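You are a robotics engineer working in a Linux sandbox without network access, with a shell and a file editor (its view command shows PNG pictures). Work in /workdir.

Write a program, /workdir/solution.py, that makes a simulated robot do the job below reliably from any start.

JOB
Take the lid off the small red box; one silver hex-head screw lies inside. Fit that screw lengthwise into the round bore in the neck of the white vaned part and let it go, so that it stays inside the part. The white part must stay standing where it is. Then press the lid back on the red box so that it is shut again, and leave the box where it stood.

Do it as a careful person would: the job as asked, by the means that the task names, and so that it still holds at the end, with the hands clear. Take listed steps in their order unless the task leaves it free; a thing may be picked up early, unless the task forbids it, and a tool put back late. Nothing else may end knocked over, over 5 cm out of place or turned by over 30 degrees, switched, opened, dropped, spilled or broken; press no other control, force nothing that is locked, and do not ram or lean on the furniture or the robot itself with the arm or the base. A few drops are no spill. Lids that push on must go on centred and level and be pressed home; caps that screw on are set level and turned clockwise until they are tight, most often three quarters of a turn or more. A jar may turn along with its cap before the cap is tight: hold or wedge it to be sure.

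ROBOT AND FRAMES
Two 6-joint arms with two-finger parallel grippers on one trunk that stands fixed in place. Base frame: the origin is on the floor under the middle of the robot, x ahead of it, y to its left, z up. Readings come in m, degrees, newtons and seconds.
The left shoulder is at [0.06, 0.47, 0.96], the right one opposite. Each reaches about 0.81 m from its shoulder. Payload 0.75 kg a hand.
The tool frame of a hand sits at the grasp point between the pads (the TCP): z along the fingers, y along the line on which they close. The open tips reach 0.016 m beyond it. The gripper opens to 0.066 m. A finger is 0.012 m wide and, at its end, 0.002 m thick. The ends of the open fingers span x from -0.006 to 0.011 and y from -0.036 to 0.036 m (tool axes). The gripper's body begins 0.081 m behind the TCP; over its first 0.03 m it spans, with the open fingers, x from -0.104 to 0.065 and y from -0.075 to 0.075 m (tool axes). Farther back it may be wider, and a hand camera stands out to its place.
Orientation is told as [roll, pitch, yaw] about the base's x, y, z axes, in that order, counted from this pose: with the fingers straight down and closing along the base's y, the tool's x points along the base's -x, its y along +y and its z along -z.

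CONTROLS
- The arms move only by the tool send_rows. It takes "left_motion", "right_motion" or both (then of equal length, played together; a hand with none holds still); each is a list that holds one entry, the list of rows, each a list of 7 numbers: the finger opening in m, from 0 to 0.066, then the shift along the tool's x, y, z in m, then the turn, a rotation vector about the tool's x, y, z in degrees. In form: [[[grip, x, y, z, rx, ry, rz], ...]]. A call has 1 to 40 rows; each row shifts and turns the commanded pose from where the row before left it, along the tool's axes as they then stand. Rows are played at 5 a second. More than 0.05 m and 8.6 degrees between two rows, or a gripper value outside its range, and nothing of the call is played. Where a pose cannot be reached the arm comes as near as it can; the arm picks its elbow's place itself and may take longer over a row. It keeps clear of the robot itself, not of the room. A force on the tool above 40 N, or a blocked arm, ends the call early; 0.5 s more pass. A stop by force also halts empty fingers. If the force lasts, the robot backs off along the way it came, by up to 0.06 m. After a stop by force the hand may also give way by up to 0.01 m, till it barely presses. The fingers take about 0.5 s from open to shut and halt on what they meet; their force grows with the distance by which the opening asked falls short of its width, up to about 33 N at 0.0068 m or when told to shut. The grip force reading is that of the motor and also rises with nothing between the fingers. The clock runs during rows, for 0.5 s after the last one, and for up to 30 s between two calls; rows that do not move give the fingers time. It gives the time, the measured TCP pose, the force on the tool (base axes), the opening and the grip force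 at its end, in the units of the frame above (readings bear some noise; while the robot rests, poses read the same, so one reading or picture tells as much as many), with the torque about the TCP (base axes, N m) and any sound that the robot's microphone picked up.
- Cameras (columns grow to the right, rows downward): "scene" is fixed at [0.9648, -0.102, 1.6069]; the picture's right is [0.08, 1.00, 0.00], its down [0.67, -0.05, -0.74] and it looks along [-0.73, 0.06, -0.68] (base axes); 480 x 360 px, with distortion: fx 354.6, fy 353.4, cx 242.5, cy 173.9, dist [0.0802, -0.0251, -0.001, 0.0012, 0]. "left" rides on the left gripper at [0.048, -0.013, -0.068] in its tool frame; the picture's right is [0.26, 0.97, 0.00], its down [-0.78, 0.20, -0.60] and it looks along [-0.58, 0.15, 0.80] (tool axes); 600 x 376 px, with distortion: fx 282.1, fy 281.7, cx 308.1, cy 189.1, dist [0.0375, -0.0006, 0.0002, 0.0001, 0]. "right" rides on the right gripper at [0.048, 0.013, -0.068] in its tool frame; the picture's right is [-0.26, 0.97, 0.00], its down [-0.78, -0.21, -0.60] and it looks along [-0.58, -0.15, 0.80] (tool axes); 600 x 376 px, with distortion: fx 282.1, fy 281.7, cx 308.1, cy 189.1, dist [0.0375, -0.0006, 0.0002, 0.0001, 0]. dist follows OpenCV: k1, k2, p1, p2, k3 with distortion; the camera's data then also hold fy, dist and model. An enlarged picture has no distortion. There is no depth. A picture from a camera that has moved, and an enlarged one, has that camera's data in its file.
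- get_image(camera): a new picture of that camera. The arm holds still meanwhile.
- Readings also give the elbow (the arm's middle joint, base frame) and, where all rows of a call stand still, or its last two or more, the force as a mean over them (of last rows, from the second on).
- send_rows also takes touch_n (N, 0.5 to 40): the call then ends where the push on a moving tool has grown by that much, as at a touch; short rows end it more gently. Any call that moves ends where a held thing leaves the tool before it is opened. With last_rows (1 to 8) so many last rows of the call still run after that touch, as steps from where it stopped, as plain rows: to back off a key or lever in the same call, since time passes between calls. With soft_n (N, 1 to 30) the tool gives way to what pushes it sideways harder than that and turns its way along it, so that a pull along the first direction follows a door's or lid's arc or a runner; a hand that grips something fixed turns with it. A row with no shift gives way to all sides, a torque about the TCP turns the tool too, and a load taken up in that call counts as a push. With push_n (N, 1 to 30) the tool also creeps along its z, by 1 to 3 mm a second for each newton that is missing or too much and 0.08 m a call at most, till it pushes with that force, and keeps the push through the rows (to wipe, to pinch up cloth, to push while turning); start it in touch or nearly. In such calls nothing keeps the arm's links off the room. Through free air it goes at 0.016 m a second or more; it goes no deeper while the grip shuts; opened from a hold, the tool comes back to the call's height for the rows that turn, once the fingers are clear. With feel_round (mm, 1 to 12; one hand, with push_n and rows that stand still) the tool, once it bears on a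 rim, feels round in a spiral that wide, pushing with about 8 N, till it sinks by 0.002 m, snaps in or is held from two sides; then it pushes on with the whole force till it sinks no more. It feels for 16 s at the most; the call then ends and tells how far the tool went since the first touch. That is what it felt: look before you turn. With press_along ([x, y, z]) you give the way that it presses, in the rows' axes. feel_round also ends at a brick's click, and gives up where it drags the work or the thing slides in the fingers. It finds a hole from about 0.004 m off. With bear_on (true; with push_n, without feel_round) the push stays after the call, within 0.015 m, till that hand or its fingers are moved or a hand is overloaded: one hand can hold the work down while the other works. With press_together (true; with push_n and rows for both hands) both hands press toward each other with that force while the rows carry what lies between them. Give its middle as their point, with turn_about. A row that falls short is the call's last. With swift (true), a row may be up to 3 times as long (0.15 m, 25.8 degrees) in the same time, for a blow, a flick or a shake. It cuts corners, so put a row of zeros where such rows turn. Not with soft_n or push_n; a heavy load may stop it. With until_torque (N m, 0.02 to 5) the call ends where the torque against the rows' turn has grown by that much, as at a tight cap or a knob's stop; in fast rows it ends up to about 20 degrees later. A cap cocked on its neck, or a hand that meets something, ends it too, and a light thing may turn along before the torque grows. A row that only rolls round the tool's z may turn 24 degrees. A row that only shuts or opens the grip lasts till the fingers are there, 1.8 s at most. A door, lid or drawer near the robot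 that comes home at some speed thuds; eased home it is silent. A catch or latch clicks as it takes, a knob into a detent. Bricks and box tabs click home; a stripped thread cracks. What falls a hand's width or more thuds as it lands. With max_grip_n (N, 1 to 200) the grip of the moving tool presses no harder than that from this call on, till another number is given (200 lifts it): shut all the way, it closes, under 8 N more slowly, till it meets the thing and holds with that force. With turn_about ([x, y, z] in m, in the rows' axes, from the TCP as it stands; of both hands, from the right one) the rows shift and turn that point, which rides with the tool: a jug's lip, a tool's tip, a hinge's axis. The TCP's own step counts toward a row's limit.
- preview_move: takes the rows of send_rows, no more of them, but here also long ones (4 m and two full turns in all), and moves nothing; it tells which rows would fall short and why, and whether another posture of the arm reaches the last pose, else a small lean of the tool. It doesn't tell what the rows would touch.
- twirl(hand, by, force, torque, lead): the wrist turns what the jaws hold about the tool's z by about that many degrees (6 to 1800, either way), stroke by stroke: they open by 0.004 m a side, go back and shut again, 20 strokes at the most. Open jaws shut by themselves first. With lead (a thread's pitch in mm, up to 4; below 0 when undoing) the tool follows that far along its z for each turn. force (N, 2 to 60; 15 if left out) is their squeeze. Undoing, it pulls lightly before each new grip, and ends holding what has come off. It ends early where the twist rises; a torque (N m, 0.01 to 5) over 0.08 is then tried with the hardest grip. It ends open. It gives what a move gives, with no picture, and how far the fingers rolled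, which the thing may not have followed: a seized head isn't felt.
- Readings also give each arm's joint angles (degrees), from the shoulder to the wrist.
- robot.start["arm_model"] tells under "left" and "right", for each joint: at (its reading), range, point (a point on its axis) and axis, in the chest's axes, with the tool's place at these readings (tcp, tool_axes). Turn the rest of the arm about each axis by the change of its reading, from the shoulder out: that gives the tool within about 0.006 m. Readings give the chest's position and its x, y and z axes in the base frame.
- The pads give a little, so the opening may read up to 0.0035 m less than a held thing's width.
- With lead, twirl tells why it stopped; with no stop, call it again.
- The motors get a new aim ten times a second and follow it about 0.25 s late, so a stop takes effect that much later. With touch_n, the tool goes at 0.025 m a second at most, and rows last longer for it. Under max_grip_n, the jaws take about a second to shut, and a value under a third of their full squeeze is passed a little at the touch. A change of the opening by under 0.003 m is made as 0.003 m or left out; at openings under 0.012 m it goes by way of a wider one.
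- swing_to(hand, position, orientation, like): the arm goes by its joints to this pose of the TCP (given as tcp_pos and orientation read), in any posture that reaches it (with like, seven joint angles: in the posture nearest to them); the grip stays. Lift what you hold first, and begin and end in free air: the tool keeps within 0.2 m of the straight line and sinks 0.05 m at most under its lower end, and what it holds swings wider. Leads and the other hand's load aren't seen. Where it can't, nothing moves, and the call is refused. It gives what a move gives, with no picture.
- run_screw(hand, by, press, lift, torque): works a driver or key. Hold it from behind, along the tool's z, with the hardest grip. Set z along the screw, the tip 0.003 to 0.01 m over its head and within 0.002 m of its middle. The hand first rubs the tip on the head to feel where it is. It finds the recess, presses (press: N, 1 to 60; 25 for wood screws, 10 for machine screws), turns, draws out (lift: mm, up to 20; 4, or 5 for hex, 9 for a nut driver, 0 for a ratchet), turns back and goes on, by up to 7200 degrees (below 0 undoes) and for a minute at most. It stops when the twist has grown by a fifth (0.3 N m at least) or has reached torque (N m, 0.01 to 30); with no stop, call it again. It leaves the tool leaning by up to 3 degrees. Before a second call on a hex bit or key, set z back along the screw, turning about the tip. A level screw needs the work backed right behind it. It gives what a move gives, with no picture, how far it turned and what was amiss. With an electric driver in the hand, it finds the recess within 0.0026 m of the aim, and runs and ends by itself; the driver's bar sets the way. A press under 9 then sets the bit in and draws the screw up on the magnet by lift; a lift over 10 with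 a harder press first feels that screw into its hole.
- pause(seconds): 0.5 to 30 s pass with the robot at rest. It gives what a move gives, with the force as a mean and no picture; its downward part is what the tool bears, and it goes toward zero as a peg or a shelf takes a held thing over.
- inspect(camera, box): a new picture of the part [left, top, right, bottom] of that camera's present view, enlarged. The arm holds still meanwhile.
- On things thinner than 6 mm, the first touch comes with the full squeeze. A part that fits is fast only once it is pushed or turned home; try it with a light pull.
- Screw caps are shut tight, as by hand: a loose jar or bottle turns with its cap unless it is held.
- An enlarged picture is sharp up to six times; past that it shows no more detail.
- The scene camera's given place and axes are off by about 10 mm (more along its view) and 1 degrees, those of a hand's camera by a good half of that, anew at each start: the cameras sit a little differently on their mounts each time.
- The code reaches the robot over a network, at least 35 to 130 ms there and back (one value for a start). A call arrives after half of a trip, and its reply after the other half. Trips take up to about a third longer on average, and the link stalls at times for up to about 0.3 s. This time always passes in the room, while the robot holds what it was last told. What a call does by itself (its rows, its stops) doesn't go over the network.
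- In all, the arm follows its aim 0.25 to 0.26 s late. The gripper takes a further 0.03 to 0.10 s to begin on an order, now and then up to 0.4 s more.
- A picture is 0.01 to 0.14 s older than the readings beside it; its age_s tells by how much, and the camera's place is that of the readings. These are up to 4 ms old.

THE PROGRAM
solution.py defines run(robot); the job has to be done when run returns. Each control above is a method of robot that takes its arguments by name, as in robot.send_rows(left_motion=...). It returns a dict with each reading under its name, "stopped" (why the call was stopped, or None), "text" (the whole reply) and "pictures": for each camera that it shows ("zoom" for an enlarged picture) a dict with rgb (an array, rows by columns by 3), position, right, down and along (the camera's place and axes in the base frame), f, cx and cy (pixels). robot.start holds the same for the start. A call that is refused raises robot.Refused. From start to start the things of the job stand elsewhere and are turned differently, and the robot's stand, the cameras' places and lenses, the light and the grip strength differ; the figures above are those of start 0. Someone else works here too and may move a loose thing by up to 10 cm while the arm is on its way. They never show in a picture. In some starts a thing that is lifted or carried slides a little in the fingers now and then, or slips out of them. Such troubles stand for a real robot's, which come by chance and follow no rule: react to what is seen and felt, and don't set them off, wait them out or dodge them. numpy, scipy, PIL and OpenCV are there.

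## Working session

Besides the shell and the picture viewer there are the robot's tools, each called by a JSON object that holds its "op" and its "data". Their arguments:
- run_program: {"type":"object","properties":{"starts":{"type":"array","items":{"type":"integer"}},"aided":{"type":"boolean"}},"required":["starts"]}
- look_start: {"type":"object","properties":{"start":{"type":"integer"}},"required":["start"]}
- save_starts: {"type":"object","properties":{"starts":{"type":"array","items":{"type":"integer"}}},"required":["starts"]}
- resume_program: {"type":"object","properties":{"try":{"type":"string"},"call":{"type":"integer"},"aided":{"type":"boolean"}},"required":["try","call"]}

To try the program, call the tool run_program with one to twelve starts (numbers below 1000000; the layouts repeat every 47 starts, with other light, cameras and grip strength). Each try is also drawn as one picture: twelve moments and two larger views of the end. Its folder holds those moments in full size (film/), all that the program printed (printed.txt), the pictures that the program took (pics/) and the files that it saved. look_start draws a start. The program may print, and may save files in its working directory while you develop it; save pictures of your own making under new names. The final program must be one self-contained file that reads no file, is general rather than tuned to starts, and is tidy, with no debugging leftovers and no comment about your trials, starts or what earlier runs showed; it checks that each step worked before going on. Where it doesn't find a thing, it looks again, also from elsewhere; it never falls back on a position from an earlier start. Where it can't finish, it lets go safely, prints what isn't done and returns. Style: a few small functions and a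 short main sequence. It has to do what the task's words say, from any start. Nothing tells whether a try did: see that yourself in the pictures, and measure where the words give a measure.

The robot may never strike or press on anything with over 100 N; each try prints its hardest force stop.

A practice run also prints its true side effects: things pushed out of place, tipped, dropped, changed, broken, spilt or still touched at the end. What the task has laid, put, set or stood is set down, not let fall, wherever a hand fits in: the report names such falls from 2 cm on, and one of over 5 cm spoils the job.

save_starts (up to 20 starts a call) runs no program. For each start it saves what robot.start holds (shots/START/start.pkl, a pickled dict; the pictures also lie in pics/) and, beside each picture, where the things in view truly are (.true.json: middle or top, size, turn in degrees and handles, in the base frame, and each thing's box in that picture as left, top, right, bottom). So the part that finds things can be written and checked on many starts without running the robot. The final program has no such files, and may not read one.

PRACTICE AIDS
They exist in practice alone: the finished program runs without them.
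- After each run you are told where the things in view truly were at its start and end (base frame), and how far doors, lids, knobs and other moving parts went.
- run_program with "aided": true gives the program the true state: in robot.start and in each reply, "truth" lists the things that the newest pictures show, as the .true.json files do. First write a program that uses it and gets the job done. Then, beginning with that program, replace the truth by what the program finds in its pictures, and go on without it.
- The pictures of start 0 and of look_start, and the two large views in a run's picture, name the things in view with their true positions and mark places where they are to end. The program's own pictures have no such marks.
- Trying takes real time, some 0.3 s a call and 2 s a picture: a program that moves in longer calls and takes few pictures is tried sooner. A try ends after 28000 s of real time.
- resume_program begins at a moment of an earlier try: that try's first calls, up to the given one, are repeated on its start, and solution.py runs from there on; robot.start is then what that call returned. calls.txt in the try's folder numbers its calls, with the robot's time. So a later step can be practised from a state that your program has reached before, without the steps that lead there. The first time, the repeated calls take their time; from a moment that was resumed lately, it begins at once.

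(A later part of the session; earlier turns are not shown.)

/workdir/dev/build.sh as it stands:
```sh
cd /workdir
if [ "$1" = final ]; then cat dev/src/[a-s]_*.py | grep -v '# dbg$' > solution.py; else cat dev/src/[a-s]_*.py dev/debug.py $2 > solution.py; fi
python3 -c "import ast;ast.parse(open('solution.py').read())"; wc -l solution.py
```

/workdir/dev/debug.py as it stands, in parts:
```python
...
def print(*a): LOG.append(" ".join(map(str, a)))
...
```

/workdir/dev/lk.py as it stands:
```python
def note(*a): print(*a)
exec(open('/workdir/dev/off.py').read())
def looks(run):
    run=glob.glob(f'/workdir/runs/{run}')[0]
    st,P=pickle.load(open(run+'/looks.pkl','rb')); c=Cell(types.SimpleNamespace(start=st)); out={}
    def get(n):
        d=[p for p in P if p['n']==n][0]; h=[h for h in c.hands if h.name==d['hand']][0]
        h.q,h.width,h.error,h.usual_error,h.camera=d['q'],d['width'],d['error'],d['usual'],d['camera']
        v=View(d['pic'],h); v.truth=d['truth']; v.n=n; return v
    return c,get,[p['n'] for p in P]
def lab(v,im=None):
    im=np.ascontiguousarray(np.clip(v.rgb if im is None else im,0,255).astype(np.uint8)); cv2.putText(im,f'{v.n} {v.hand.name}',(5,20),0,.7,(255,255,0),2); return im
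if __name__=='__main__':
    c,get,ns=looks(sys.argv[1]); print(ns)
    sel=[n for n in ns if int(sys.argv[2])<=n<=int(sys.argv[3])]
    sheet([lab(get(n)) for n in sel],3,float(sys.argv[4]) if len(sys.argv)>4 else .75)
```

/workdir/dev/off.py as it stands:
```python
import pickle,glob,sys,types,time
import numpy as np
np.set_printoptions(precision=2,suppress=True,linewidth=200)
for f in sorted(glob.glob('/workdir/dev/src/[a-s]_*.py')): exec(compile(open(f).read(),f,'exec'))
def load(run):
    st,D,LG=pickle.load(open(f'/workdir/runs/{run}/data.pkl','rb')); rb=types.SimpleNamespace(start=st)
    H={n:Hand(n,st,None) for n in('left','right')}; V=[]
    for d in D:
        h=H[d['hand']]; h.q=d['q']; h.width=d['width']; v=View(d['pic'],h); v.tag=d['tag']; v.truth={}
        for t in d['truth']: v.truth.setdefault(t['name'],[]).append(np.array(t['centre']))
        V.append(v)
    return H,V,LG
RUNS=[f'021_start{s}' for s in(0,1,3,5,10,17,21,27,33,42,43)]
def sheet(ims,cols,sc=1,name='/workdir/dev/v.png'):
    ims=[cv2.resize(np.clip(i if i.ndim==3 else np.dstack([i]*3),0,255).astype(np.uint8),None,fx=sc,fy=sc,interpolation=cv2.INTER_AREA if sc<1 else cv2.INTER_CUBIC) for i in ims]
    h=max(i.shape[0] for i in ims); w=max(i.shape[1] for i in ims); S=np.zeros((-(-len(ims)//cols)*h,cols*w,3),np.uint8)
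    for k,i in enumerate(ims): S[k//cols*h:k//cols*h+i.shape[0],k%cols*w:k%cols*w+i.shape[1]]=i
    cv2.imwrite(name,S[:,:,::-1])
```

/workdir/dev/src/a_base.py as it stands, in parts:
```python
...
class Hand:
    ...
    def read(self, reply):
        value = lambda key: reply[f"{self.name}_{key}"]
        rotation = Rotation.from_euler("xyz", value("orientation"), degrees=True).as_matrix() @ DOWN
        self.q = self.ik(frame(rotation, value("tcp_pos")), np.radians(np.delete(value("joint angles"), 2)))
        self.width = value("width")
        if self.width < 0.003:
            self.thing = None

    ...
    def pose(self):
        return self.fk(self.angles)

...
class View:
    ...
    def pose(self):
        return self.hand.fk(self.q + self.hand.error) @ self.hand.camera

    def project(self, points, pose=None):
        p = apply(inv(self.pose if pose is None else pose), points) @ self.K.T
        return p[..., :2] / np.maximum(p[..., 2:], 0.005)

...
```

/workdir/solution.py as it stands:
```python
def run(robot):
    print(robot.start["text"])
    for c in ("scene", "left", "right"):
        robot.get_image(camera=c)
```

{"op": "resume_program", "data": {"try": "136_start210", "call": 22, "aided": true}}

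```text
start 210: the program ran to its end; ended at 55 s after 3 calls; force stops 1, the hardest at 40 N; side effects: none; picture: runs/137_start210/film.png
truly, at the start (base frame, m): parts box middle [0.43, -0.214, 0.802], turned -90.0 degrees; calibration master middle [0.481, 0.093, 0.86], turned 15.0 degrees; green data cable middle [0.604, 0.341, 1.241]; grey trigger cable middle [0.604, 0.332, 1.27]; data plug middle [0.6, 0.276, 1.226], turned -120.0 degrees; trigger plug middle [0.609, 0.281, 1.268], turned -120.0 degrees; parts box lid middle [0.43, -0.214, 0.835], turned -90.0 degrees; camera box data socket middle [0.629, 0.259, 1.226], slid to -0.0 (shut 0.0, open 0.0); spray can button middle [0.605, 0.665, 0.927], slid to -0.0 (shut 0.0, open 0.004); camera box trigger socket middle [0.637, 0.265, 1.268], slid to 0.0 (shut 0.0, open 0.0); black scanner lead middle [0.712, 0.497, 0.937]; matting spray can middle [0.605, 0.665, 0.848], turned -90.0 degrees; swirler casting middle [0.61, -0.135, 0.86], turned 170.0 degrees; scanner box middle [0.755, 0.291, 1.23], turned -120.0 degrees
truly, at the end (base frame, m): parts box middle [0.43, -0.214, 0.802], turned -90.0 degrees; calibration master middle [0.481, 0.093, 0.86], turned 15.0 degrees; parts box lid middle [0.43, -0.214, 0.835], turned -90.0 degrees; swirler casting middle [0.61, -0.135, 0.86], turned 170.0 degrees; wing nut middle [0.37, 0.136, 0.79], turned -90.0 degrees; swirler casting middle [0.62, 0.005, 0.86], turned -170.0 degrees
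truly, parts that move: camera box data socket slides from 0 (shut) to 0 (open) mm: -0 at the start, -0 to -0 on the way, -0 at the end; spray can button slides from 0 (shut) to 4 (open) mm: -0 at the start, -0 to -0 on the way, -0 at the end; camera box trigger socket slides from 0 (shut) to 0 (open) mm: 0 at the start, 0 to 0 on the way, 0 at the end
time_s: 54.1
left_tcp_pos: [0.2978, -0.1375, 1.0107]
left_orientation: [33.6, -5.6, -128.1]
left_contact_force: [-0.9, 1.5, 1.4]
left_wrist_torque: [0.28, 0.27, 0.12]
left_width: 0.066
left_grip_force: 0.1
left_joint angles: [73.0, 44.9, 0.0, 36.4, -15.7, 68.4, -51.6]
left_elbow: [0.1341, 0.2269, 1.1311]
right_tcp_pos: [0.271, -0.3596, 1.125]
right_orientation: [0.3, -0.5, 0.0]
right_contact_force: [-2.6, -0.6, -1.8]
right_wrist_torque: [0.09, -0.23, 0.04]
right_width: 0.066
right_grip_force: 0.0
right_joint angles: [27.6, -22.0, 0.0, 99.6, 0.0, 101.8, 27.6]
right_elbow: [0.0091, -0.4959, 1.26]
left joints allow a turn about the tool's z of: [120.0, -220.0]
chest position: [0.0, -0.0001, 0.9601]
chest axes: [[1.0, 0.0, 0.0], [0.0, 1.0, 0.0], [0.0, 0.0, 1.0]]
stops so far: 1, the hardest at 40 N
stopped in row 27 (left hand): the force on the tool passed its limit at 40 N (the readings are from after the stop); the commanded pose is now the measured one
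```

```bash
cd /workdir && bash dev/build.sh final; ls runs/137_start210/pics runs/137_start210/film; python3 - <<'E'
import cv2,glob,numpy as np
fs=sorted(glob.glob('/workdir/runs/137_start210/pics/*.png'))[-3:]+sorted(glob.glob('/workdir/runs/137_start210/film/*.png'))[-1:]
ims=[cv2.resize((255*(cv2.imread(f)/255)**0.7).astype(np.uint8),(640,440)) for f in fs]
cv2.imwrite('/workdir/dev/v.png',np.vstack([np.hstack(ims[:2]),np.hstack(ims[2:])]))
E
```

```text
1652 solution.py
runs/137_start210/film:
00_0s.png
01_8s.png
02_15s.png
03_15s.png
04_22s.png
05_28s.png
06_38s.png
07_47s.png
08_54s.png
09_54s.png
10_54s.png
11_55s.png

runs/137_start210/pics:
031_scene.json
031_scene.png
032_left.json
032_left.png
033_right.json
033_right.png
```

View /workdir/dev/v.png

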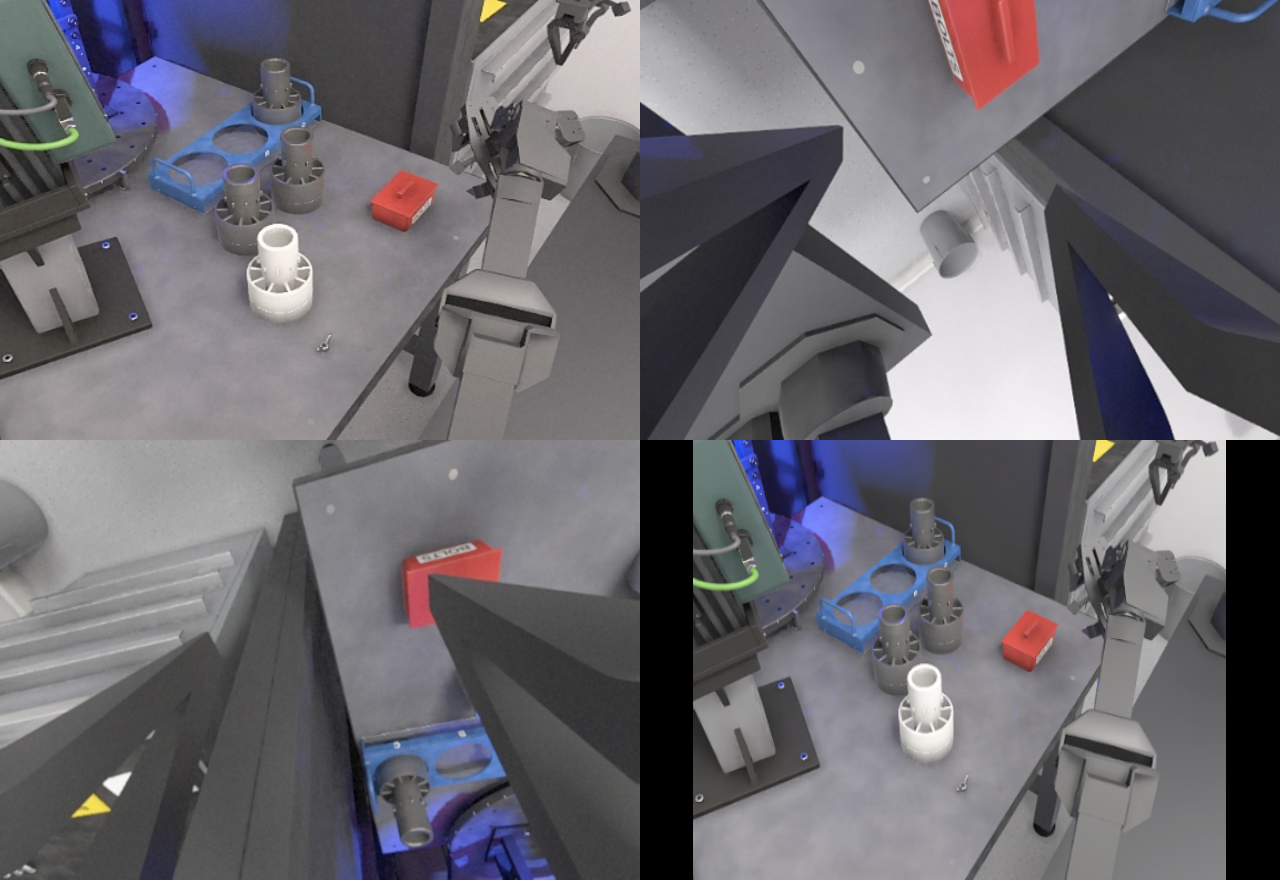

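```bash
cd /workdir && cat dev/scr.py dev/x_drop.py; python3 - <<'E'
exec(open('/workdir/dev/lk.py').read().split("if __name__")[0])
c,get,ns=looks('136_start182'); ims=[]
for n in (151,172,246,260,332,348):
    v=get(n); p=v.project(np.array([.445,.088,.81])).astype(int); print(n,p,v.pose[:3,3])
    im=np.pad(v.rgb,((100,100),(100,100),(0,0)))[p[1]+40:p[1]+160,p[0]+40:p[0]+160]; ims+= [im]
sheet(ims+[i.min(2)*1.5 for i in ims],6,2)
E
```

```text
# dataset of screw sightings: the view, the streak's pose and the truth
def note(*a): pass
exec(open('/workdir/dev/lk.py').read().split("if __name__")[0].replace('def note(*a): print(*a)',''))
import re
D=[]
_hs=head_sign
def head_sign(view,light,screw):
    global LAST; LAST.append((screw,light>-1)); return _hs(view,light,screw)
for run in sorted(glob.glob('/workdir/runs/1[012][0-9]_start*')+glob.glob('/workdir/runs/1[3-9][0-9]_start*')):
    try: c,get,ns=looks(run.split('/')[-1]); log=open(run+'/log.txt').read()
    except Exception as e: continue
    for m in re.finditer(r'^ *(\d+) screw (True|False)',log,re.M):
        n=int(m[1])
        if n not in ns: continue
        v=get(n); t=v.truth
        if 'boxed bolt' not in t: continue
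        b,s=t['parts box'],t['boxed bolt']; LAST=[]
        c.box=standing(*b['centre'][:2],b['yaw']+90); c.lid=None; c.mouth=np.r_[t['calibration master']['centre'][:2],PART_TOP]; c.shut=False
        c.free=np.ones(BENCH.shape[:2])
        o=c.other(v.hand); o.q=o.posture(home(o))
        try: f=spot_screw(c,v)
        except Exception as e: print(run,n,e); continue
        if f is None: print(run[-14:],n,'none'); continue
        mid,us=min(LAST,key=lambda l:distance(l[0],f))
        true=standing(*s['centre'][:2],s['yaw']+90,f[2,3])
        if m[2]=='True': true=aligned(c.box,standing(0,0,b['yaw']+90))@inv(standing(*b['centre'][:2],b['yaw']+90))@true
        D.append(dict(run=run.split('/')[-1],n=n,rgb=v.rgb.astype(np.uint8),K=v.K,cam=v.pose,mid=mid,usable=us,found=f,true=true,box=c.box if m[2]=='True' else None))
pickle.dump(D,open('/tmp/scr.pkl','wb')); print(len(D))
for d in D:
    e=inv(d['true'])@d['found']
    if abs(yaw_of(e))>10 or norm(e[:2,3])>.005: print(d['run'],d['n'],d['box'] is not None,e[:2,3]*1e3,round(yaw_of(e)))
def _run(robot):
    robot = watch(robot); cell = Cell(robot); dice = np.random.default_rng(int(abs(robot.start["left_tcp_pos"][0])*1e5))
    persist(cell, survey); persist(cell, take_lid_off)
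    def take(cell):
        cell.holding("screw") or take_screw(cell)
    def drop(cell):
        hand = cell.holding("screw")
        for _ in range(300):
            yaw = dice.choice([0, 90, 180, 270, dice.uniform(0, 360), dice.uniform(0, 360)]) + dice.normal() * 6
            p = standing(dice.uniform(-.026, .026), dice.uniform(-.044, .044), yaw, BOX[2] + 0.004)
            pts = apply(p, POINTS["screw"]); gap = (BOX[:2] - WALL - np.abs(pts[:, :2])).min()
            goal = cell.box @ p @ inv(hand.hold)
            if 0.001 < gap < 0.004 and cell.posture(hand, goal, NARROW) is not None and cell.posture(hand, shifted(goal, .03 * Z), NARROW) is not None: break
        else: raise Trouble("no drop")
        note("DROP", p[:2, 3] * 1e3, round(yaw))
        travel(cell, hand, shifted(goal, .03 * Z)); hand.move(goal, trim=1); let_go(hand, NARROW); park(cell, hand)
    for k in range(4):
        if not persist(cell, take, 4): break
        if not persist(cell, drop, 1): break
151 [308 153] [0.42 0.04 1.  ]
172 [328 148] [ 0.42 -0.01  0.99]
246 [305 152] [0.42 0.04 1.  ]
260 [327 144] [ 0.42 -0.01  0.99]
332 [308 155] [0.42 0.04 1.  ]
348 [328 146] [ 0.43 -0.01  0.99]
```

View /workdir/dev/v.png

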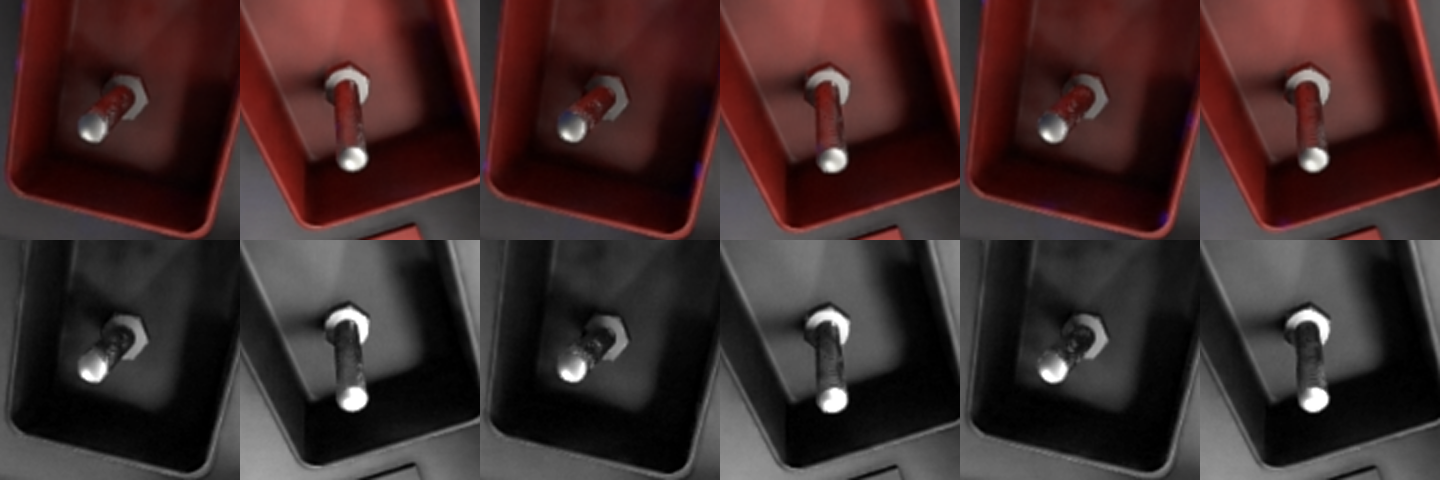

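```bash
cd /workdir && wc -l dev/src/*.py && cat dev/src/f_job.py
```

```text
  357 dev/src/a_base.py
  293 dev/src/b_see.py
  257 dev/src/c_room.py
  209 dev/src/d_plan.py
  194 dev/src/e_look.py
  379 dev/src/f_job.py
 1689 total

# ---------------------------------------------------------------- taking and laying down

def pinch(hand, thing, grip, widths):
    hand.relax()
    hand.jaws(0)
    note("  gripped", thing, hand.width, state())  # dbg
    if not widths[0] < hand.width < widths[1]:
        raise Trouble(f"the fingers missed the {thing}")
    hand.thing, hand.hold = thing, inv(grip)


def let_go(hand, width=OPEN):
    hand.relax()
    hand.thing = None
    hand.jaws(width)
    hand.move(backed(hand.pose, 0.06))


def lid_pose(cell, name):
    return cell.lid if name == "lid" else lid_on(cell.box)


def reach_for(cell, hand, name, grip, width):
    """Bring open fingers to a grip, given in the lid's frame, on the box or on the lid that lies on the bench."""
    goal = lid_pose(cell, name) @ grip
    check_part(cell, hand, goal)
    if name == "box" and cell.covered and not cell.shut:
        goal = locate_loose_lid(cell, hand, goal[:3, :3]) @ grip
    else:
        locate(cell, hand, name, goal[:3, :3])
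        goal = lid_pose(cell, name) @ grip
    hand.jaws(width)
    hand.move(backed(goal, 0.03), trim=1)
    hand.move(goal, 0.008, trim=2)


def take_handle(cell, hand, name, grip):
    """Pinch the lid's handle by its ends."""
    reach_for(cell, hand, name, grip, OPEN)
    pinch(hand, "lid", grip, 2 * HANDLE[1] + np.array([-0.005, 0.005]))
    cell.home, cell.lid = cell.box if cell.home is None else cell.home, None


def lay_down(cell, hand):
    """Lay what a hand holds on a bare place of the bench."""
    grip = inv(hand.hold)
    ways = lambda: ((spot, way_to(cell, hand, hand.posture(backed(spot @ grip, 0.07)))) for spot in islice(resting_places(cell, hand), 16))
    spot, way = planned(cell, lambda: first(pair for pair in ways() if pair[1]), f"there is no bare place for the {hand.thing}")
    follow(cell, hand, way)
    hand.move(backed(spot @ grip, 0.02))
    hand.move(shifted(spot @ grip, -0.003 * Z), 0.006)
    note("  laid", hand.thing, (spot - cell.box)[:2, 3] * 1e3, state())  # dbg
    setattr(cell, hand.thing, spot)
    let_go(hand, OPEN if hand.thing == "lid" else NARROW)


def move_lid(cell, name):
    """Take the loose lid off the box or off the bench, and lay it in a handy place."""
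    hand, grip = planned(cell, lambda: carrier(cell, lid_pose(cell, name)), "no hand reaches the lid")
    take_handle(cell, hand, name, grip)
    hand.move(shifted(hand.pose, 0.025 * Z), 0.005)
    park(cell, hand)
    lay_down(cell, hand)


def carry_box(cell, place):
    """Carry the shut box by its handle, just above the bench, to a new place."""
    hand, grip = planned(cell, lambda: carrier(cell, lid_on(cell.box), lid_on(place)), "no hand can carry the box")
    note("carry", hand.name, (place - cell.box)[:2, 3] * 1e3, round(yaw_of(inv(cell.box) @ place)))  # dbg
    take_handle(cell, hand, "box", grip)
    hand.move(shifted(hand.pose, 0.005 * Z), 0.005)
    hand.move(shifted(lid_on(place) @ grip, 0.005 * Z), 0.012)
    hand.move(lid_on(place) @ grip, 0.005, trim=1)
    if not cell.shut:
        raise Trouble("the lid came off while the box was carried")
    cell.box = place
    let_go(hand)


# ---------------------------------------------------------------- opening the box

STROKES = ((5, 0), (8, 0), (9, 0), (9, 0)) + ((9, 0.01), (9, -0.01)) * 3    # force in N, and the place along the wall


def pry(cell, holder, push, inward):
    """Press a fingertip on the box's wall and work it up under the lid's rim, which the other hand feels; then draw back."""
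    holder.move(shifted(push, -0.012 * inward), trim=1)
    holder.move(push, 0.005, trim=1)
    note("  pry from", state())  # dbg
    lifter, across, along = cell.other(holder), np.cross(Z, inward), (holder.aim[:3, :3].T @ inward).tolist()
    lifted = lifter.pose[2, 3] + 0.005
    for force, aside in STROKES:
        shift = (aside - (holder.pose - push)[:3, 3] @ across) * across + 0.004 * Z * (lifter.pose[2, 3] < lifted)
        holder.play([holder.ik(shifted(holder.aim, share * shift), holder.q) for share in (0.5, 1)], push_n=force, press_along=along)
        shoved = (holder.pose - push)[:3, 3] @ inward
        note("  pry", force, aside, round(shift[2] * 1e3), (holder.pose - push)[:3, 3] @ np.array([inward, across, Z]).T * 1e3, state()[:64])  # dbg
        if not cell.shut or lifter.thing is None or shoved > 0.03:
            break
    holder.aim = holder.fk(holder.q + holder.pushing(force * inward, apply(holder.pose, TIP)))
    note("  drawing back", state()[:64])  # dbg
    raised = shifted(holder.pose, 0.008 * Z * (not cell.shut))
    for back in (0.003, shoved + 0.012):
        holder.move(shifted(raised, -back * inward), 0.01)
    note("  drawn back", state()[:64])  # dbg
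    holder.settle(holder.q)
    return shoved


def pop_lid(cell):
    """One hand holds the lid up by its handle while the other pries at the box's end wall."""
    complaint = "the two hands cannot both reach the box"
    place = planned(cell, lambda: cell.box if opening_plan(cell, cell.box) else working_place(cell), complaint)
    if place is not cell.box:
        carry_box(cell, place)
    lifter, grip, push, inward = planned(cell, lambda: opening_plan(cell, cell.box), complaint)
    holder = cell.other(lifter)
    note("plan", lifter.name, np.degrees(holder.posture(cell.box @ push)), round(lean_of(push)), round(lean_of(grip)))  # dbg
    take_handle(cell, lifter, "box", grip)
    check_part(cell, holder, cell.box @ push)
    locate(cell, holder, "box", (cell.box @ push)[:3, :3], 0.22)
    box, held_at, inward = cell.box, lifter.pose, cell.box[:3, :3] @ inward
    holder.jaws(NARROW)
    for lower in (0.003, 0.008, 0.003):
        lifter.move(shifted(held_at, 0.003 * Z))
        moved = (lifter.pose - held_at)[:3, 3]
        cell.box = shifted(box, moved * [1, 1, 0])
        shoved = pry(cell, holder, shifted(box @ push, moved - lower * Z), inward)
        if lifter.thing is None:
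            raise Trouble("the handle slipped from the fingers")
        lifter.settle(lifter.command)
        note("  settled", (lifter.pose - held_at)[:3, 3] * 1e3, state()[:64])  # dbg
        if not cell.shut:
            cell.box = shifted(cell.box, max(shoved - 0.005, 0) * inward)
            lifter.move(backed(lifter.pose, 0.025), 0.005)
            note("  lifted", state())  # dbg
            return
    raise Trouble("the lid did not come off")


def find_lid(cell):
    """Look for the lid after it has slipped from the fingers; one that lies loose on the box is lifted off."""
    cell.lid = search(cell, cell.nearest_first(cell.box)[0], cell.box[:3, 3], partial(spot_lid, cell))
    cell.lid is not None and note("  found lid", off_truth("lid", cell.lid))  # dbg
    if cell.lid is None:
        move_lid(cell, "box")


# ---------------------------------------------------------------- the screw

def look_for_screw(cell):
    """The screw's pose: in the box, or on the bench as seen from close above it."""
    for _ in range(3):
        near = cell.box if cell.screw is None else cell.screw
        looker, target = cell.nearest_first(near)[0], apply(near, 0.02 * Z)
        park(cell, cell.other(looker))
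        cell.screw = search(cell, looker, target, partial(spot_screw, cell), TABLE + 0.08, overhead(target))
        if cell.screw is None:
            break
        if distance(cell.screw, near) < 0.04 or cell.screw[2, 3] > TABLE:
            return cell.screw
    raise Trouble("the screw is not to be seen")


def slide_box(cell, screw):
    """Slide the open box by one of its walls to where the screw in it is in reach."""
    place, hand, grip = planned(cell, lambda: sliding_plan(cell, screw), "no hand reaches the screw")
    note("slide", hand.name, (place - cell.box)[:2, 3] * 1e3, round(yaw_of(inv(cell.box) @ place)), grip[:3, 3] * 1e3, round(lean_of(grip)))  # dbg
    reach_for(cell, hand, "box", grip, NARROW)
    hand.jaws(0)
    note("  on wall", hand.width, state())  # dbg
    hand.move(lid_on(place) @ grip, 0.01)
    cell.box = place
    let_go(hand, NARROW)


def take_screw(cell):
    """Find the screw and pick it up by its shank."""
    screw = look_for_screw(cell)
    box = cell.box if screw[2, 3] > TABLE else None
    note("screw", box is not None, (inv(cell.box) @ screw)[:2, 3] * 1e3, round(yaw_of(inv(cell.box) @ screw), 1), state())  # dbg
    try:
        hand, grip = planned(cell, lambda: screw_plan(cell, screw, box) or screw_plan(cell, screw, box, False), "no hand reaches the screw")
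    except Trouble:
        if box is not None:
            slide_box(cell, screw)
        raise
    check_part(cell, hand, screw @ grip)
    if box is None:
        travel(cell, hand, view_pose(hand, (screw @ grip)[:3, :3], screw[:3, 3], 0.17))
        closer = screw_on_bench(cell, hand.look())
        if closer is not None and distance(closer, screw) < 0.02 and abs(yaw_of(inv(screw) @ closer)) < 25:
            screw = closer
    else:
        locate(cell, hand, "box", (screw @ grip)[:3, :3])
        screw = cell.box @ inv(box) @ screw
    goal = screw @ grip
    hand.jaws(PINCH)
    hand.move(backed(goal, 0.05), trim=2)
    hand.move(goal, 0.006, trim=2)
    note("  at screw", hand.name, grip[:3, 3] * 1e3, grip[:3, 2] * 57, (hand.pose - goal)[:3, 3] * 1e3, state())  # dbg
    pinch(hand, "screw", grip, (0.005, 0.021))
    cell.screw = None
    hand.move(shifted(hand.pose, 0.06 * Z), 0.01)
    return hand


def drop_screw(cell, hand):
    """Lower the screw that a hand holds into the bore, and let it go."""
    try:
        pose = planned(cell, lambda: insertion(cell, hand, inv(hand.hold)), "this hand does not reach the bore")
    except Trouble:
        park(cell, hand)
        lay_down(cell, hand)
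        raise
    check_part(cell, hand, mouth_view(hand, pose, cell.mouth), 1)
    mouth = see_mouth(cell, hand, pose)[1]
    if mouth is None:
        raise Trouble("the bore is not to be seen")
    goal = shifted(pose, mouth)
    above_rim = lambda pose, gap: shifted(pose, max(mouth[2] + gap - apply(pose, hand.load)[:, 2].min(), 0) * Z)
    hand.move(above_rim(hand.pose, 0.02))
    hand.move(above_rim(goal, 0.012), trim=2)
    note("  over bore", state())  # dbg
    hand.move(goal, 0.006, trim=1)
    miss = (hand.pose - goal)[:3, 3]
    note("  in bore", hand.width, miss * 1e3, state())  # dbg
    if hand.thing is None or norm(miss[:2]) > 0.008 or miss[2] > 0.005:
        raise Trouble("the screw did not enter the bore")
    hand.relax()
    for width in (NARROW, 0) * 6:
        if hand.thing:
            hand.jaws(width)
            note("  released", hand.width, state())  # dbg
    if hand.thing:
        raise Trouble("the screw does not leave the fingers")
    hand.move(shifted(hand.pose, 0.03 * Z))
    hand.jaws(OPEN)
    view, mouth = see_mouth(cell, hand, pose)
    if mouth is not None and not mouth_is_clear(view, mouth):
        raise Trouble("the screw has not gone down the bore")
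    cell.fitted = True


# ---------------------------------------------------------------- shutting the box

def fetch_lid(cell):
    """See just where the box is, then take the lid from the bench with the same hand."""
    if cell.lid is None:
        find_lid(cell)
    try:
        hand, grip, cell.lid = planned(cell, lambda: shutting_plan(cell), "no hand reaches both the lid and the box")
    except Trouble:
        move_lid(cell, "lid")
        raise
    note("shutting", hand.name, round(lean_of(grip)))  # dbg
    check_part(cell, hand, lid_on(cell.box) @ grip)
    locate(cell, hand, "box", (cell.box @ grip)[:3, :3])
    error_at_box = hand.error
    take_handle(cell, hand, "lid", grip)
    hand.move(backed(hand.pose, 0.018), 0.008)
    hand.error = error_at_box
    return hand


def see_held_lid(cell, hand):
    """See how the lid sits in the fingers, from where it hides the box behind it."""
    goal = lid_on(cell.box) @ inv(hand.hold)
    ray = apply(goal, hand.camera[:3, 3]) - lid_on(cell.box)[:3, 3]
    travel(cell, hand, shifted(goal, 0.045 * ray / norm(ray)))
    hand.hold = fit_held_lid(hand.look(), hand.hold)


def press_on(cell, hand, goal):
    """Set the lid on the rim and press, ever harder, till it snaps."""
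    hand.move(shifted(goal, 0.007 * Z), 0.008, trim=1)
    hand.move(shifted(goal, -0.003 * Z), 0.004)
    rest = hand.q
    note("  landed", (hand.pose - goal)[:3, 3] * 1e3, state()[:66])  # dbg
    for force in (6, 10, 14):
        if not cell.shut:
            hand.play([rest + hand.pushing(-force * Z, goal[:3, 3])] * 2)
    note("  pressed", force, (hand.pose - goal)[:3, 3] * 1e3, state()[:66])  # dbg


def snap_on(cell, hand):
    """Press the lid on; where it does not snap, the other hand's camera tells how far off the middle it lies."""
    see_held_lid(cell, hand)
    looker, target = cell.other(hand), apply(cell.box, 0.03 * Z)
    spot = lambda view: fit_lid_on_rim(view, cell.box, in_the_way(cell, view.hand, "box"))
    for _ in range(6):
        press_on(cell, hand, lid_on(cell.box) @ inv(hand.hold))
        if cell.shut:
            return let_go(hand)
        hand.relax()
        found = search(cell, looker, target, spot, TABLE + 0.08, oblique(target, cell.dice))
        if found is None:
            break
        cell.box = levelled(hand.pose @ hand.hold @ inv(found[1]))
        hand.move(shifted(hand.pose, 0.006 * Z), 0.006)
    raise Trouble("the lid did not snap on")


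# ---------------------------------------------------------------- the job

def take_lid_off(cell):
    if cell.shut:
        pop_lid(cell)
    if cell.holding("lid"):
        lay_down(cell, cell.holding("lid"))
    if cell.lid is None:
        find_lid(cell)


def fit_screw(cell):
    if not cell.fitted:
        drop_screw(cell, cell.holding("screw") or take_screw(cell))


def put_lid_on(cell):
    if cell.holding("screw"):
        lay_down(cell, cell.holding("screw"))
    if not cell.shut:
        snap_on(cell, cell.holding("lid") or fetch_lid(cell))


def put_box_back(cell):
    put_lid_on(cell)
    for _ in range(3 * (cell.home is not None)):
        hand, grip = planned(cell, lambda: carrier(cell, lid_on(cell.box)), "no hand reaches the box")
        locate(cell, hand, "box", (cell.box @ grip)[:3, :3])
        place = planned(cell, lambda: home_place(cell), "no hand can carry the box")
        if place is cell.box:
            return
        carry_box(cell, place)


def clear_hands(cell):
    """Free the hands and draw them clear; the shut box is set down, a loose lid is laid aside, the screw is kept."""
    for hand in sorted(cell.hands, key=lambda hand: bool(hand.thing)):
        hand.settle(hand.q)
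        if hand.thing == "lid" and cell.shut:
            hand.move(shifted(hand.pose, (TABLE + BOX[2] - (hand.pose @ hand.hold)[2, 3]) * Z), 0.004)
            let_go(hand)
        elif hand.thing and hand.pose[2, 3] < PART_TOP + 0.05:
            hand.move(shifted(hand.pose, 0.03 * Z), 0.008)
        elif hand.pose[2, 3] < TABLE + 0.08:
            let_go(hand, min(hand.width + 0.006, OPEN))
        hand.error = hand.usual_error
        if hand.thing == "lid":
            lay_down(cell, hand)
        park(cell, hand)


def persist(cell, step, attempts=7):
    """Try a step till it works; gives whether it did."""
    for _ in range(attempts):
        try:
            step(cell)
            note("done", step.__name__, state())  # dbg
            return True
        except Trouble as trouble:
            print(f"{step.__name__}: {trouble}")
            note("    ", state())  # dbg
        if step is not clear_hands:
            persist(cell, clear_hands, 3)
    print("Not done:", step.__name__)
    return False


def run(robot):
    robot = watch(robot)  # dbg
    cell = Cell(robot)
    if persist(cell, survey):
        if persist(cell, take_lid_off):
            persist(cell, fit_screw)
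        if persist(cell, put_lid_on):
            persist(cell, put_box_back)
    persist(cell, clear_hands, 3)
```

```bash
cd /workdir && cat dev/src/e_look.py
```

```text
# ---------------------------------------------------------------- looking for things

SWEEPS = ((0, 0.06), (0, 0.0), (15, 0.03))    # lean of the hand, and where a row of views begins


def views_from(cell, hand, postures):
    """A view from each of these postures to which there is a way."""
    for posture in postures:
        way = way_to(cell, hand, posture)
        if way:
            follow(cell, hand, way)
            yield hand.look()


def sweep(cell, hand, lean, start):
    """Views of the bench from a row of places above it."""
    places = [(0.28, y * hand.side, 1.09) for y in start + 0.13 * np.arange(3)]
    views = list(views_from(cell, hand, [hand.posture(frame(pointing(0, lean), place)) for place in places]))
    park(cell, hand)
    return views


def spread_out(choices, count):
    """So many of the outlooks, as unlike each other as can be."""
    chosen = sorted(choices, key=lambda choice: norm(choice[0][[3, 5]]))[:1]
    while chosen and len(chosen) < min(count, len(choices)):
        chosen.append(max(choices, key=lambda c: min(norm((c[0] - d[0]) * [2, 2, 2, 1, 1, 0.5]) for d in chosen)))
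    return [posture for posture, _ in chosen]


def calibrate_arms(cell, box):
    """Find the errors of the joint readings from views of the box; gives the box's pose, or None, and the views."""
    sightings = []
    for hand in cell.hands:
        choices = outlooks(cell, hand, apply(box, 0.03 * Z), (0.22, 0.26, 0.3, 0.35, 0.4), PART_TOP)
        for view in views_from(cell, hand, spread_out(choices, 5)):
            found = recognise(view, SHUT_BOX, box)
            sightings += [(view, found[2])] if found else []
        park(cell, hand)
    if min(sum(view.hand is hand for view, _ in sightings) for hand in cell.hands) < 2:
        note("poor sight", len(sightings))  # dbg
        return None, []
    box, errors, miss = fit_red(sightings, SHUT_BOX, box)
    note("calibrated", len(sightings), round(miss, 2), *[np.degrees(e) for e in errors.values()])  # dbg
    if miss > 5:
        return None, []
    for hand in cell.hands:
        hand.error = hand.usual_error = errors[hand]
    return box, [view for view, _ in sightings]


def survey(cell):
    """Find the box and the white part, calibrate cameras and arms, and map the bench."""
    views, box, cell.mouth = [], None, None
    for hand in cell.hands:
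        hand.settle(hand.posture(home(hand)))
    for row in SWEEPS:
        old = len(views)
        for hand in cell.hands:
            views += sweep(cell, hand, *row)
            calibrate_camera(hand, [view for view in views if view.hand is hand])
        if box is None:
            seen = min(filter(None, (recognise(view, SHUT_BOX) for view in views[old:])), key=lambda found: norm(found[1]), default=None)
            box, more = calibrate_arms(cell, seen[0]) if seen else (None, [])
        mouth = None if box is None else first(find_mouth(view, box[:3, 3], 0.45) for view in views[::-1])
        if mouth is not None:
            cell.box, cell.mouth = box, np.r_[mouth[:2], PART_TOP]
            cell.free, cell.tall = map_bench(views + more, box, mouth)
            return
    raise Trouble("the red box and the white part were not both found")


def search(cell, hand, target, spot, height=PART_TOP, cost=None):
    """What spot() finds in a view: first from outlooks on the target, then from all over the bench."""
    choices, hand.error = outlooks(cell, hand, target, (0.2, 0.25, 0.3, 0.36), height), hand.usual_error
    postures = ([min(choices, key=cost)[0]] if cost and choices else []) + spread_out(choices, 3)
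    found = first(map(spot, views_from(cell, hand, postures)))
    if found is not None:
        return found
    park(cell, hand)
    lookers = [h for h in cell.hands if h.pose[2, 3] > PART_TOP]
    return first(spot(view) for row in SWEEPS for looker in lookers for view in sweep(cell, looker, *row))


def in_the_way(cell, hand, name=None):
    """The bodies that may hide a thing from this hand's camera."""
    other, red = cell.other(hand), {"box": (cell.box, OPEN_BOX), "lid": (cell.lid, LOOSE_LID)}
    bodies = [apply(other.pose, points) for points in (finger_points(other.width, [1]), finger_points(other.width, [-1]), GRIPPER)]
    bodies += [apply(pose, np.vstack(shape)) for key, (pose, shape) in red.items() if name not in (None, key) and pose is not None]
    thing, camera = red.get(name, [None])[0], hand.pose @ hand.camera
    if name is not None and (thing is None or (camera - thing)[:2, 3] @ (cell.mouth - thing[:3, 3])[:2] > 0):
        bodies += [cell.mouth + piece for piece in PART]
    return bodies + [apply(hand.pose, hand.load)]


def find_part(cell, hand, cost):
    """Look where the white part stands now; gives whether that is elsewhere than before."""
    cell.stirred = False
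    mouth = search(cell, hand, cell.mouth, lambda view: find_mouth(view, cell.mouth, 0.14, in_the_way(cell, view.hand)), cost=cost)
    if mouth is None:
        raise Trouble("the white part is not to be seen")
    moved = norm((mouth - cell.mouth)[:2]) > 0.022
    if moved:
        cell.mouth = np.r_[mouth[:2], PART_TOP]
        cell.glance()
    return moved


def check_part(cell, hand, pose, within=0.12):
    """Before a hand takes up a pose near the white part, see that the part still stands where it did."""
    near = hand.posture(pose)
    cost = lambda choice: norm((choice[0] - near) * [2, 2, 2, 1, 1, 0.5]) + 3 * norm((choice[1] - cell.mouth)[:2])
    if near is not None and from_part(body(hand, near), cell.mouth) < within and find_part(cell, hand, cost):
        raise Trouble("the white part has been moved")


def locate(cell, hand, name, rotation, length=0.17):
    """Go close to the box or the lid, turned as the hand will work, and see just where it is from there."""
    known, shape = getattr(cell, name), LOOSE_LID if name == "lid" else SHUT_BOX if cell.covered else OPEN_BOX
    target, hand.error = apply(known, 0.01 * Z if name == "lid" else 0.035 * Z), hand.usual_error
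    spot = lambda view: recognise(view, shape, known, in_the_way(cell, view.hand, name))
    askew = (view_pose(hand, turn(cell.dice.normal(size=3), 8) @ rotation, target, length + 0.02) for _ in range(12))
    travel(cell, hand, view_pose(hand, rotation, target, length))
    close = spot(hand.look())
    if not close:
        close = first(map(spot, islice(views_from(cell, hand, (cell.posture(hand, pose, OPEN) for pose in askew)), 3)))
        travel(cell, hand, view_pose(hand, rotation, target, length))
    found = close or search(cell, hand, target, spot)
    if found is None:
        raise Trouble(f"the {name} is not to be seen")
    pose = aligned(found[0], known)
    twist = yaw_of(inv(known) @ pose)
    setattr(cell, name, pose)
    note("  located", name, hand.name, (found[0] - known)[:2, 3] * 1e3, round(twist, 1), np.degrees(found[1] - hand.usual_error), off_truth(name, found[0]))  # dbg
    if not close or distance(found[0], known) > 0.035 or abs(twist) > 20:
        raise Trouble(f"the {name} is not where it was")
    hand.error = found[1]


def locate_loose_lid(cell, hand, rotation):
    """Go close to the box, turned as the hand will work, and see where the lid lies that has fallen onto it."""
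    askew = turn(cell.dice.normal(size=3), 4) @ rotation
    travel(cell, hand, view_pose(hand, askew, apply(cell.box, 0.035 * Z), 0.2))
    shifts = (0, 0), (0.02, 0), (-0.02, 0), (0, 0.02), (0, -0.02)
    found = fit_lid_on_rim(hand.look(), cell.box, in_the_way(cell, hand, "box"), shifts)
    if found is None:
        raise Trouble("the lid is not to be seen")
    cell.box, offset = found
    return lid_on(cell.box @ offset)


def spot_lid(cell, view):
    """The lid's pose if this view shows it on the bench beside the box."""
    found = recognise(view, LOOSE_LID, None, in_the_way(cell, view.hand, "lid"))
    return found[0] if found and from_block(apply(found[0], POINTS["lid"] + 0.02 * Z), cell.box, BOX) > -0.01 else None


def screw_on_bench(cell, view):
    places = view.onto(np.argwhere(np.ones_like(view.valid))[:, ::-1], TABLE)
    bare = (lookup(cell.free, places) > 0.004) & (norm(places - view.pose[:3, 3], axis=1) < 0.5)
    mask = bare.reshape(view.valid.shape) & view.clear(in_the_way(cell, view.hand, "screw") + [cell.mouth + np.vstack(PART)])
    return find_screw(view, TABLE, mask)


def spot_screw(cell, view):
    """The screw's pose if this view shows it, in the open box or on the bench."""
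    found = recognise(view, OPEN_BOX, cell.box, in_the_way(cell, view.hand, "box"))
    if found:
        box, view.hand.error = aligned(found[0], cell.box), found[1]
        inside = [view.covered(apply(box, slab(*BOX[:2] - WALL, 0.003, heights)), 0) for heights in ([BOX[2]], [FLOOR, HEAD])]
        screw = find_screw(view, TABLE + FLOOR, inside[0] & inside[1] & view.clear())
        if screw is not None:
            cell.box = box
            return screw
    view.hand.error = view.hand.usual_error
    return screw_on_bench(cell, view)


def overhead(target):
    """A cost that prefers the outlooks straight above a target."""
    return lambda choice: norm((choice[1] - target) * [1, 1, 0.3])


def oblique(target, dice):
    """A cost that prefers the outlooks that see a target from the side, and not always the same one."""
    return lambda choice: norm((choice[1] - target) * [1, 1, 2.5]) * dice.uniform(1, 1.2)


def see_mouth(cell, hand, pose):
    """A close view of the bore's mouth, from behind a pose for putting the screw in, and the mouth's place in it."""
    travel(cell, hand, mouth_view(hand, pose, cell.mouth))
    view = hand.look()
    return view, find_mouth(view, cell.mouth, 0.03, in_the_way(cell, hand))
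```

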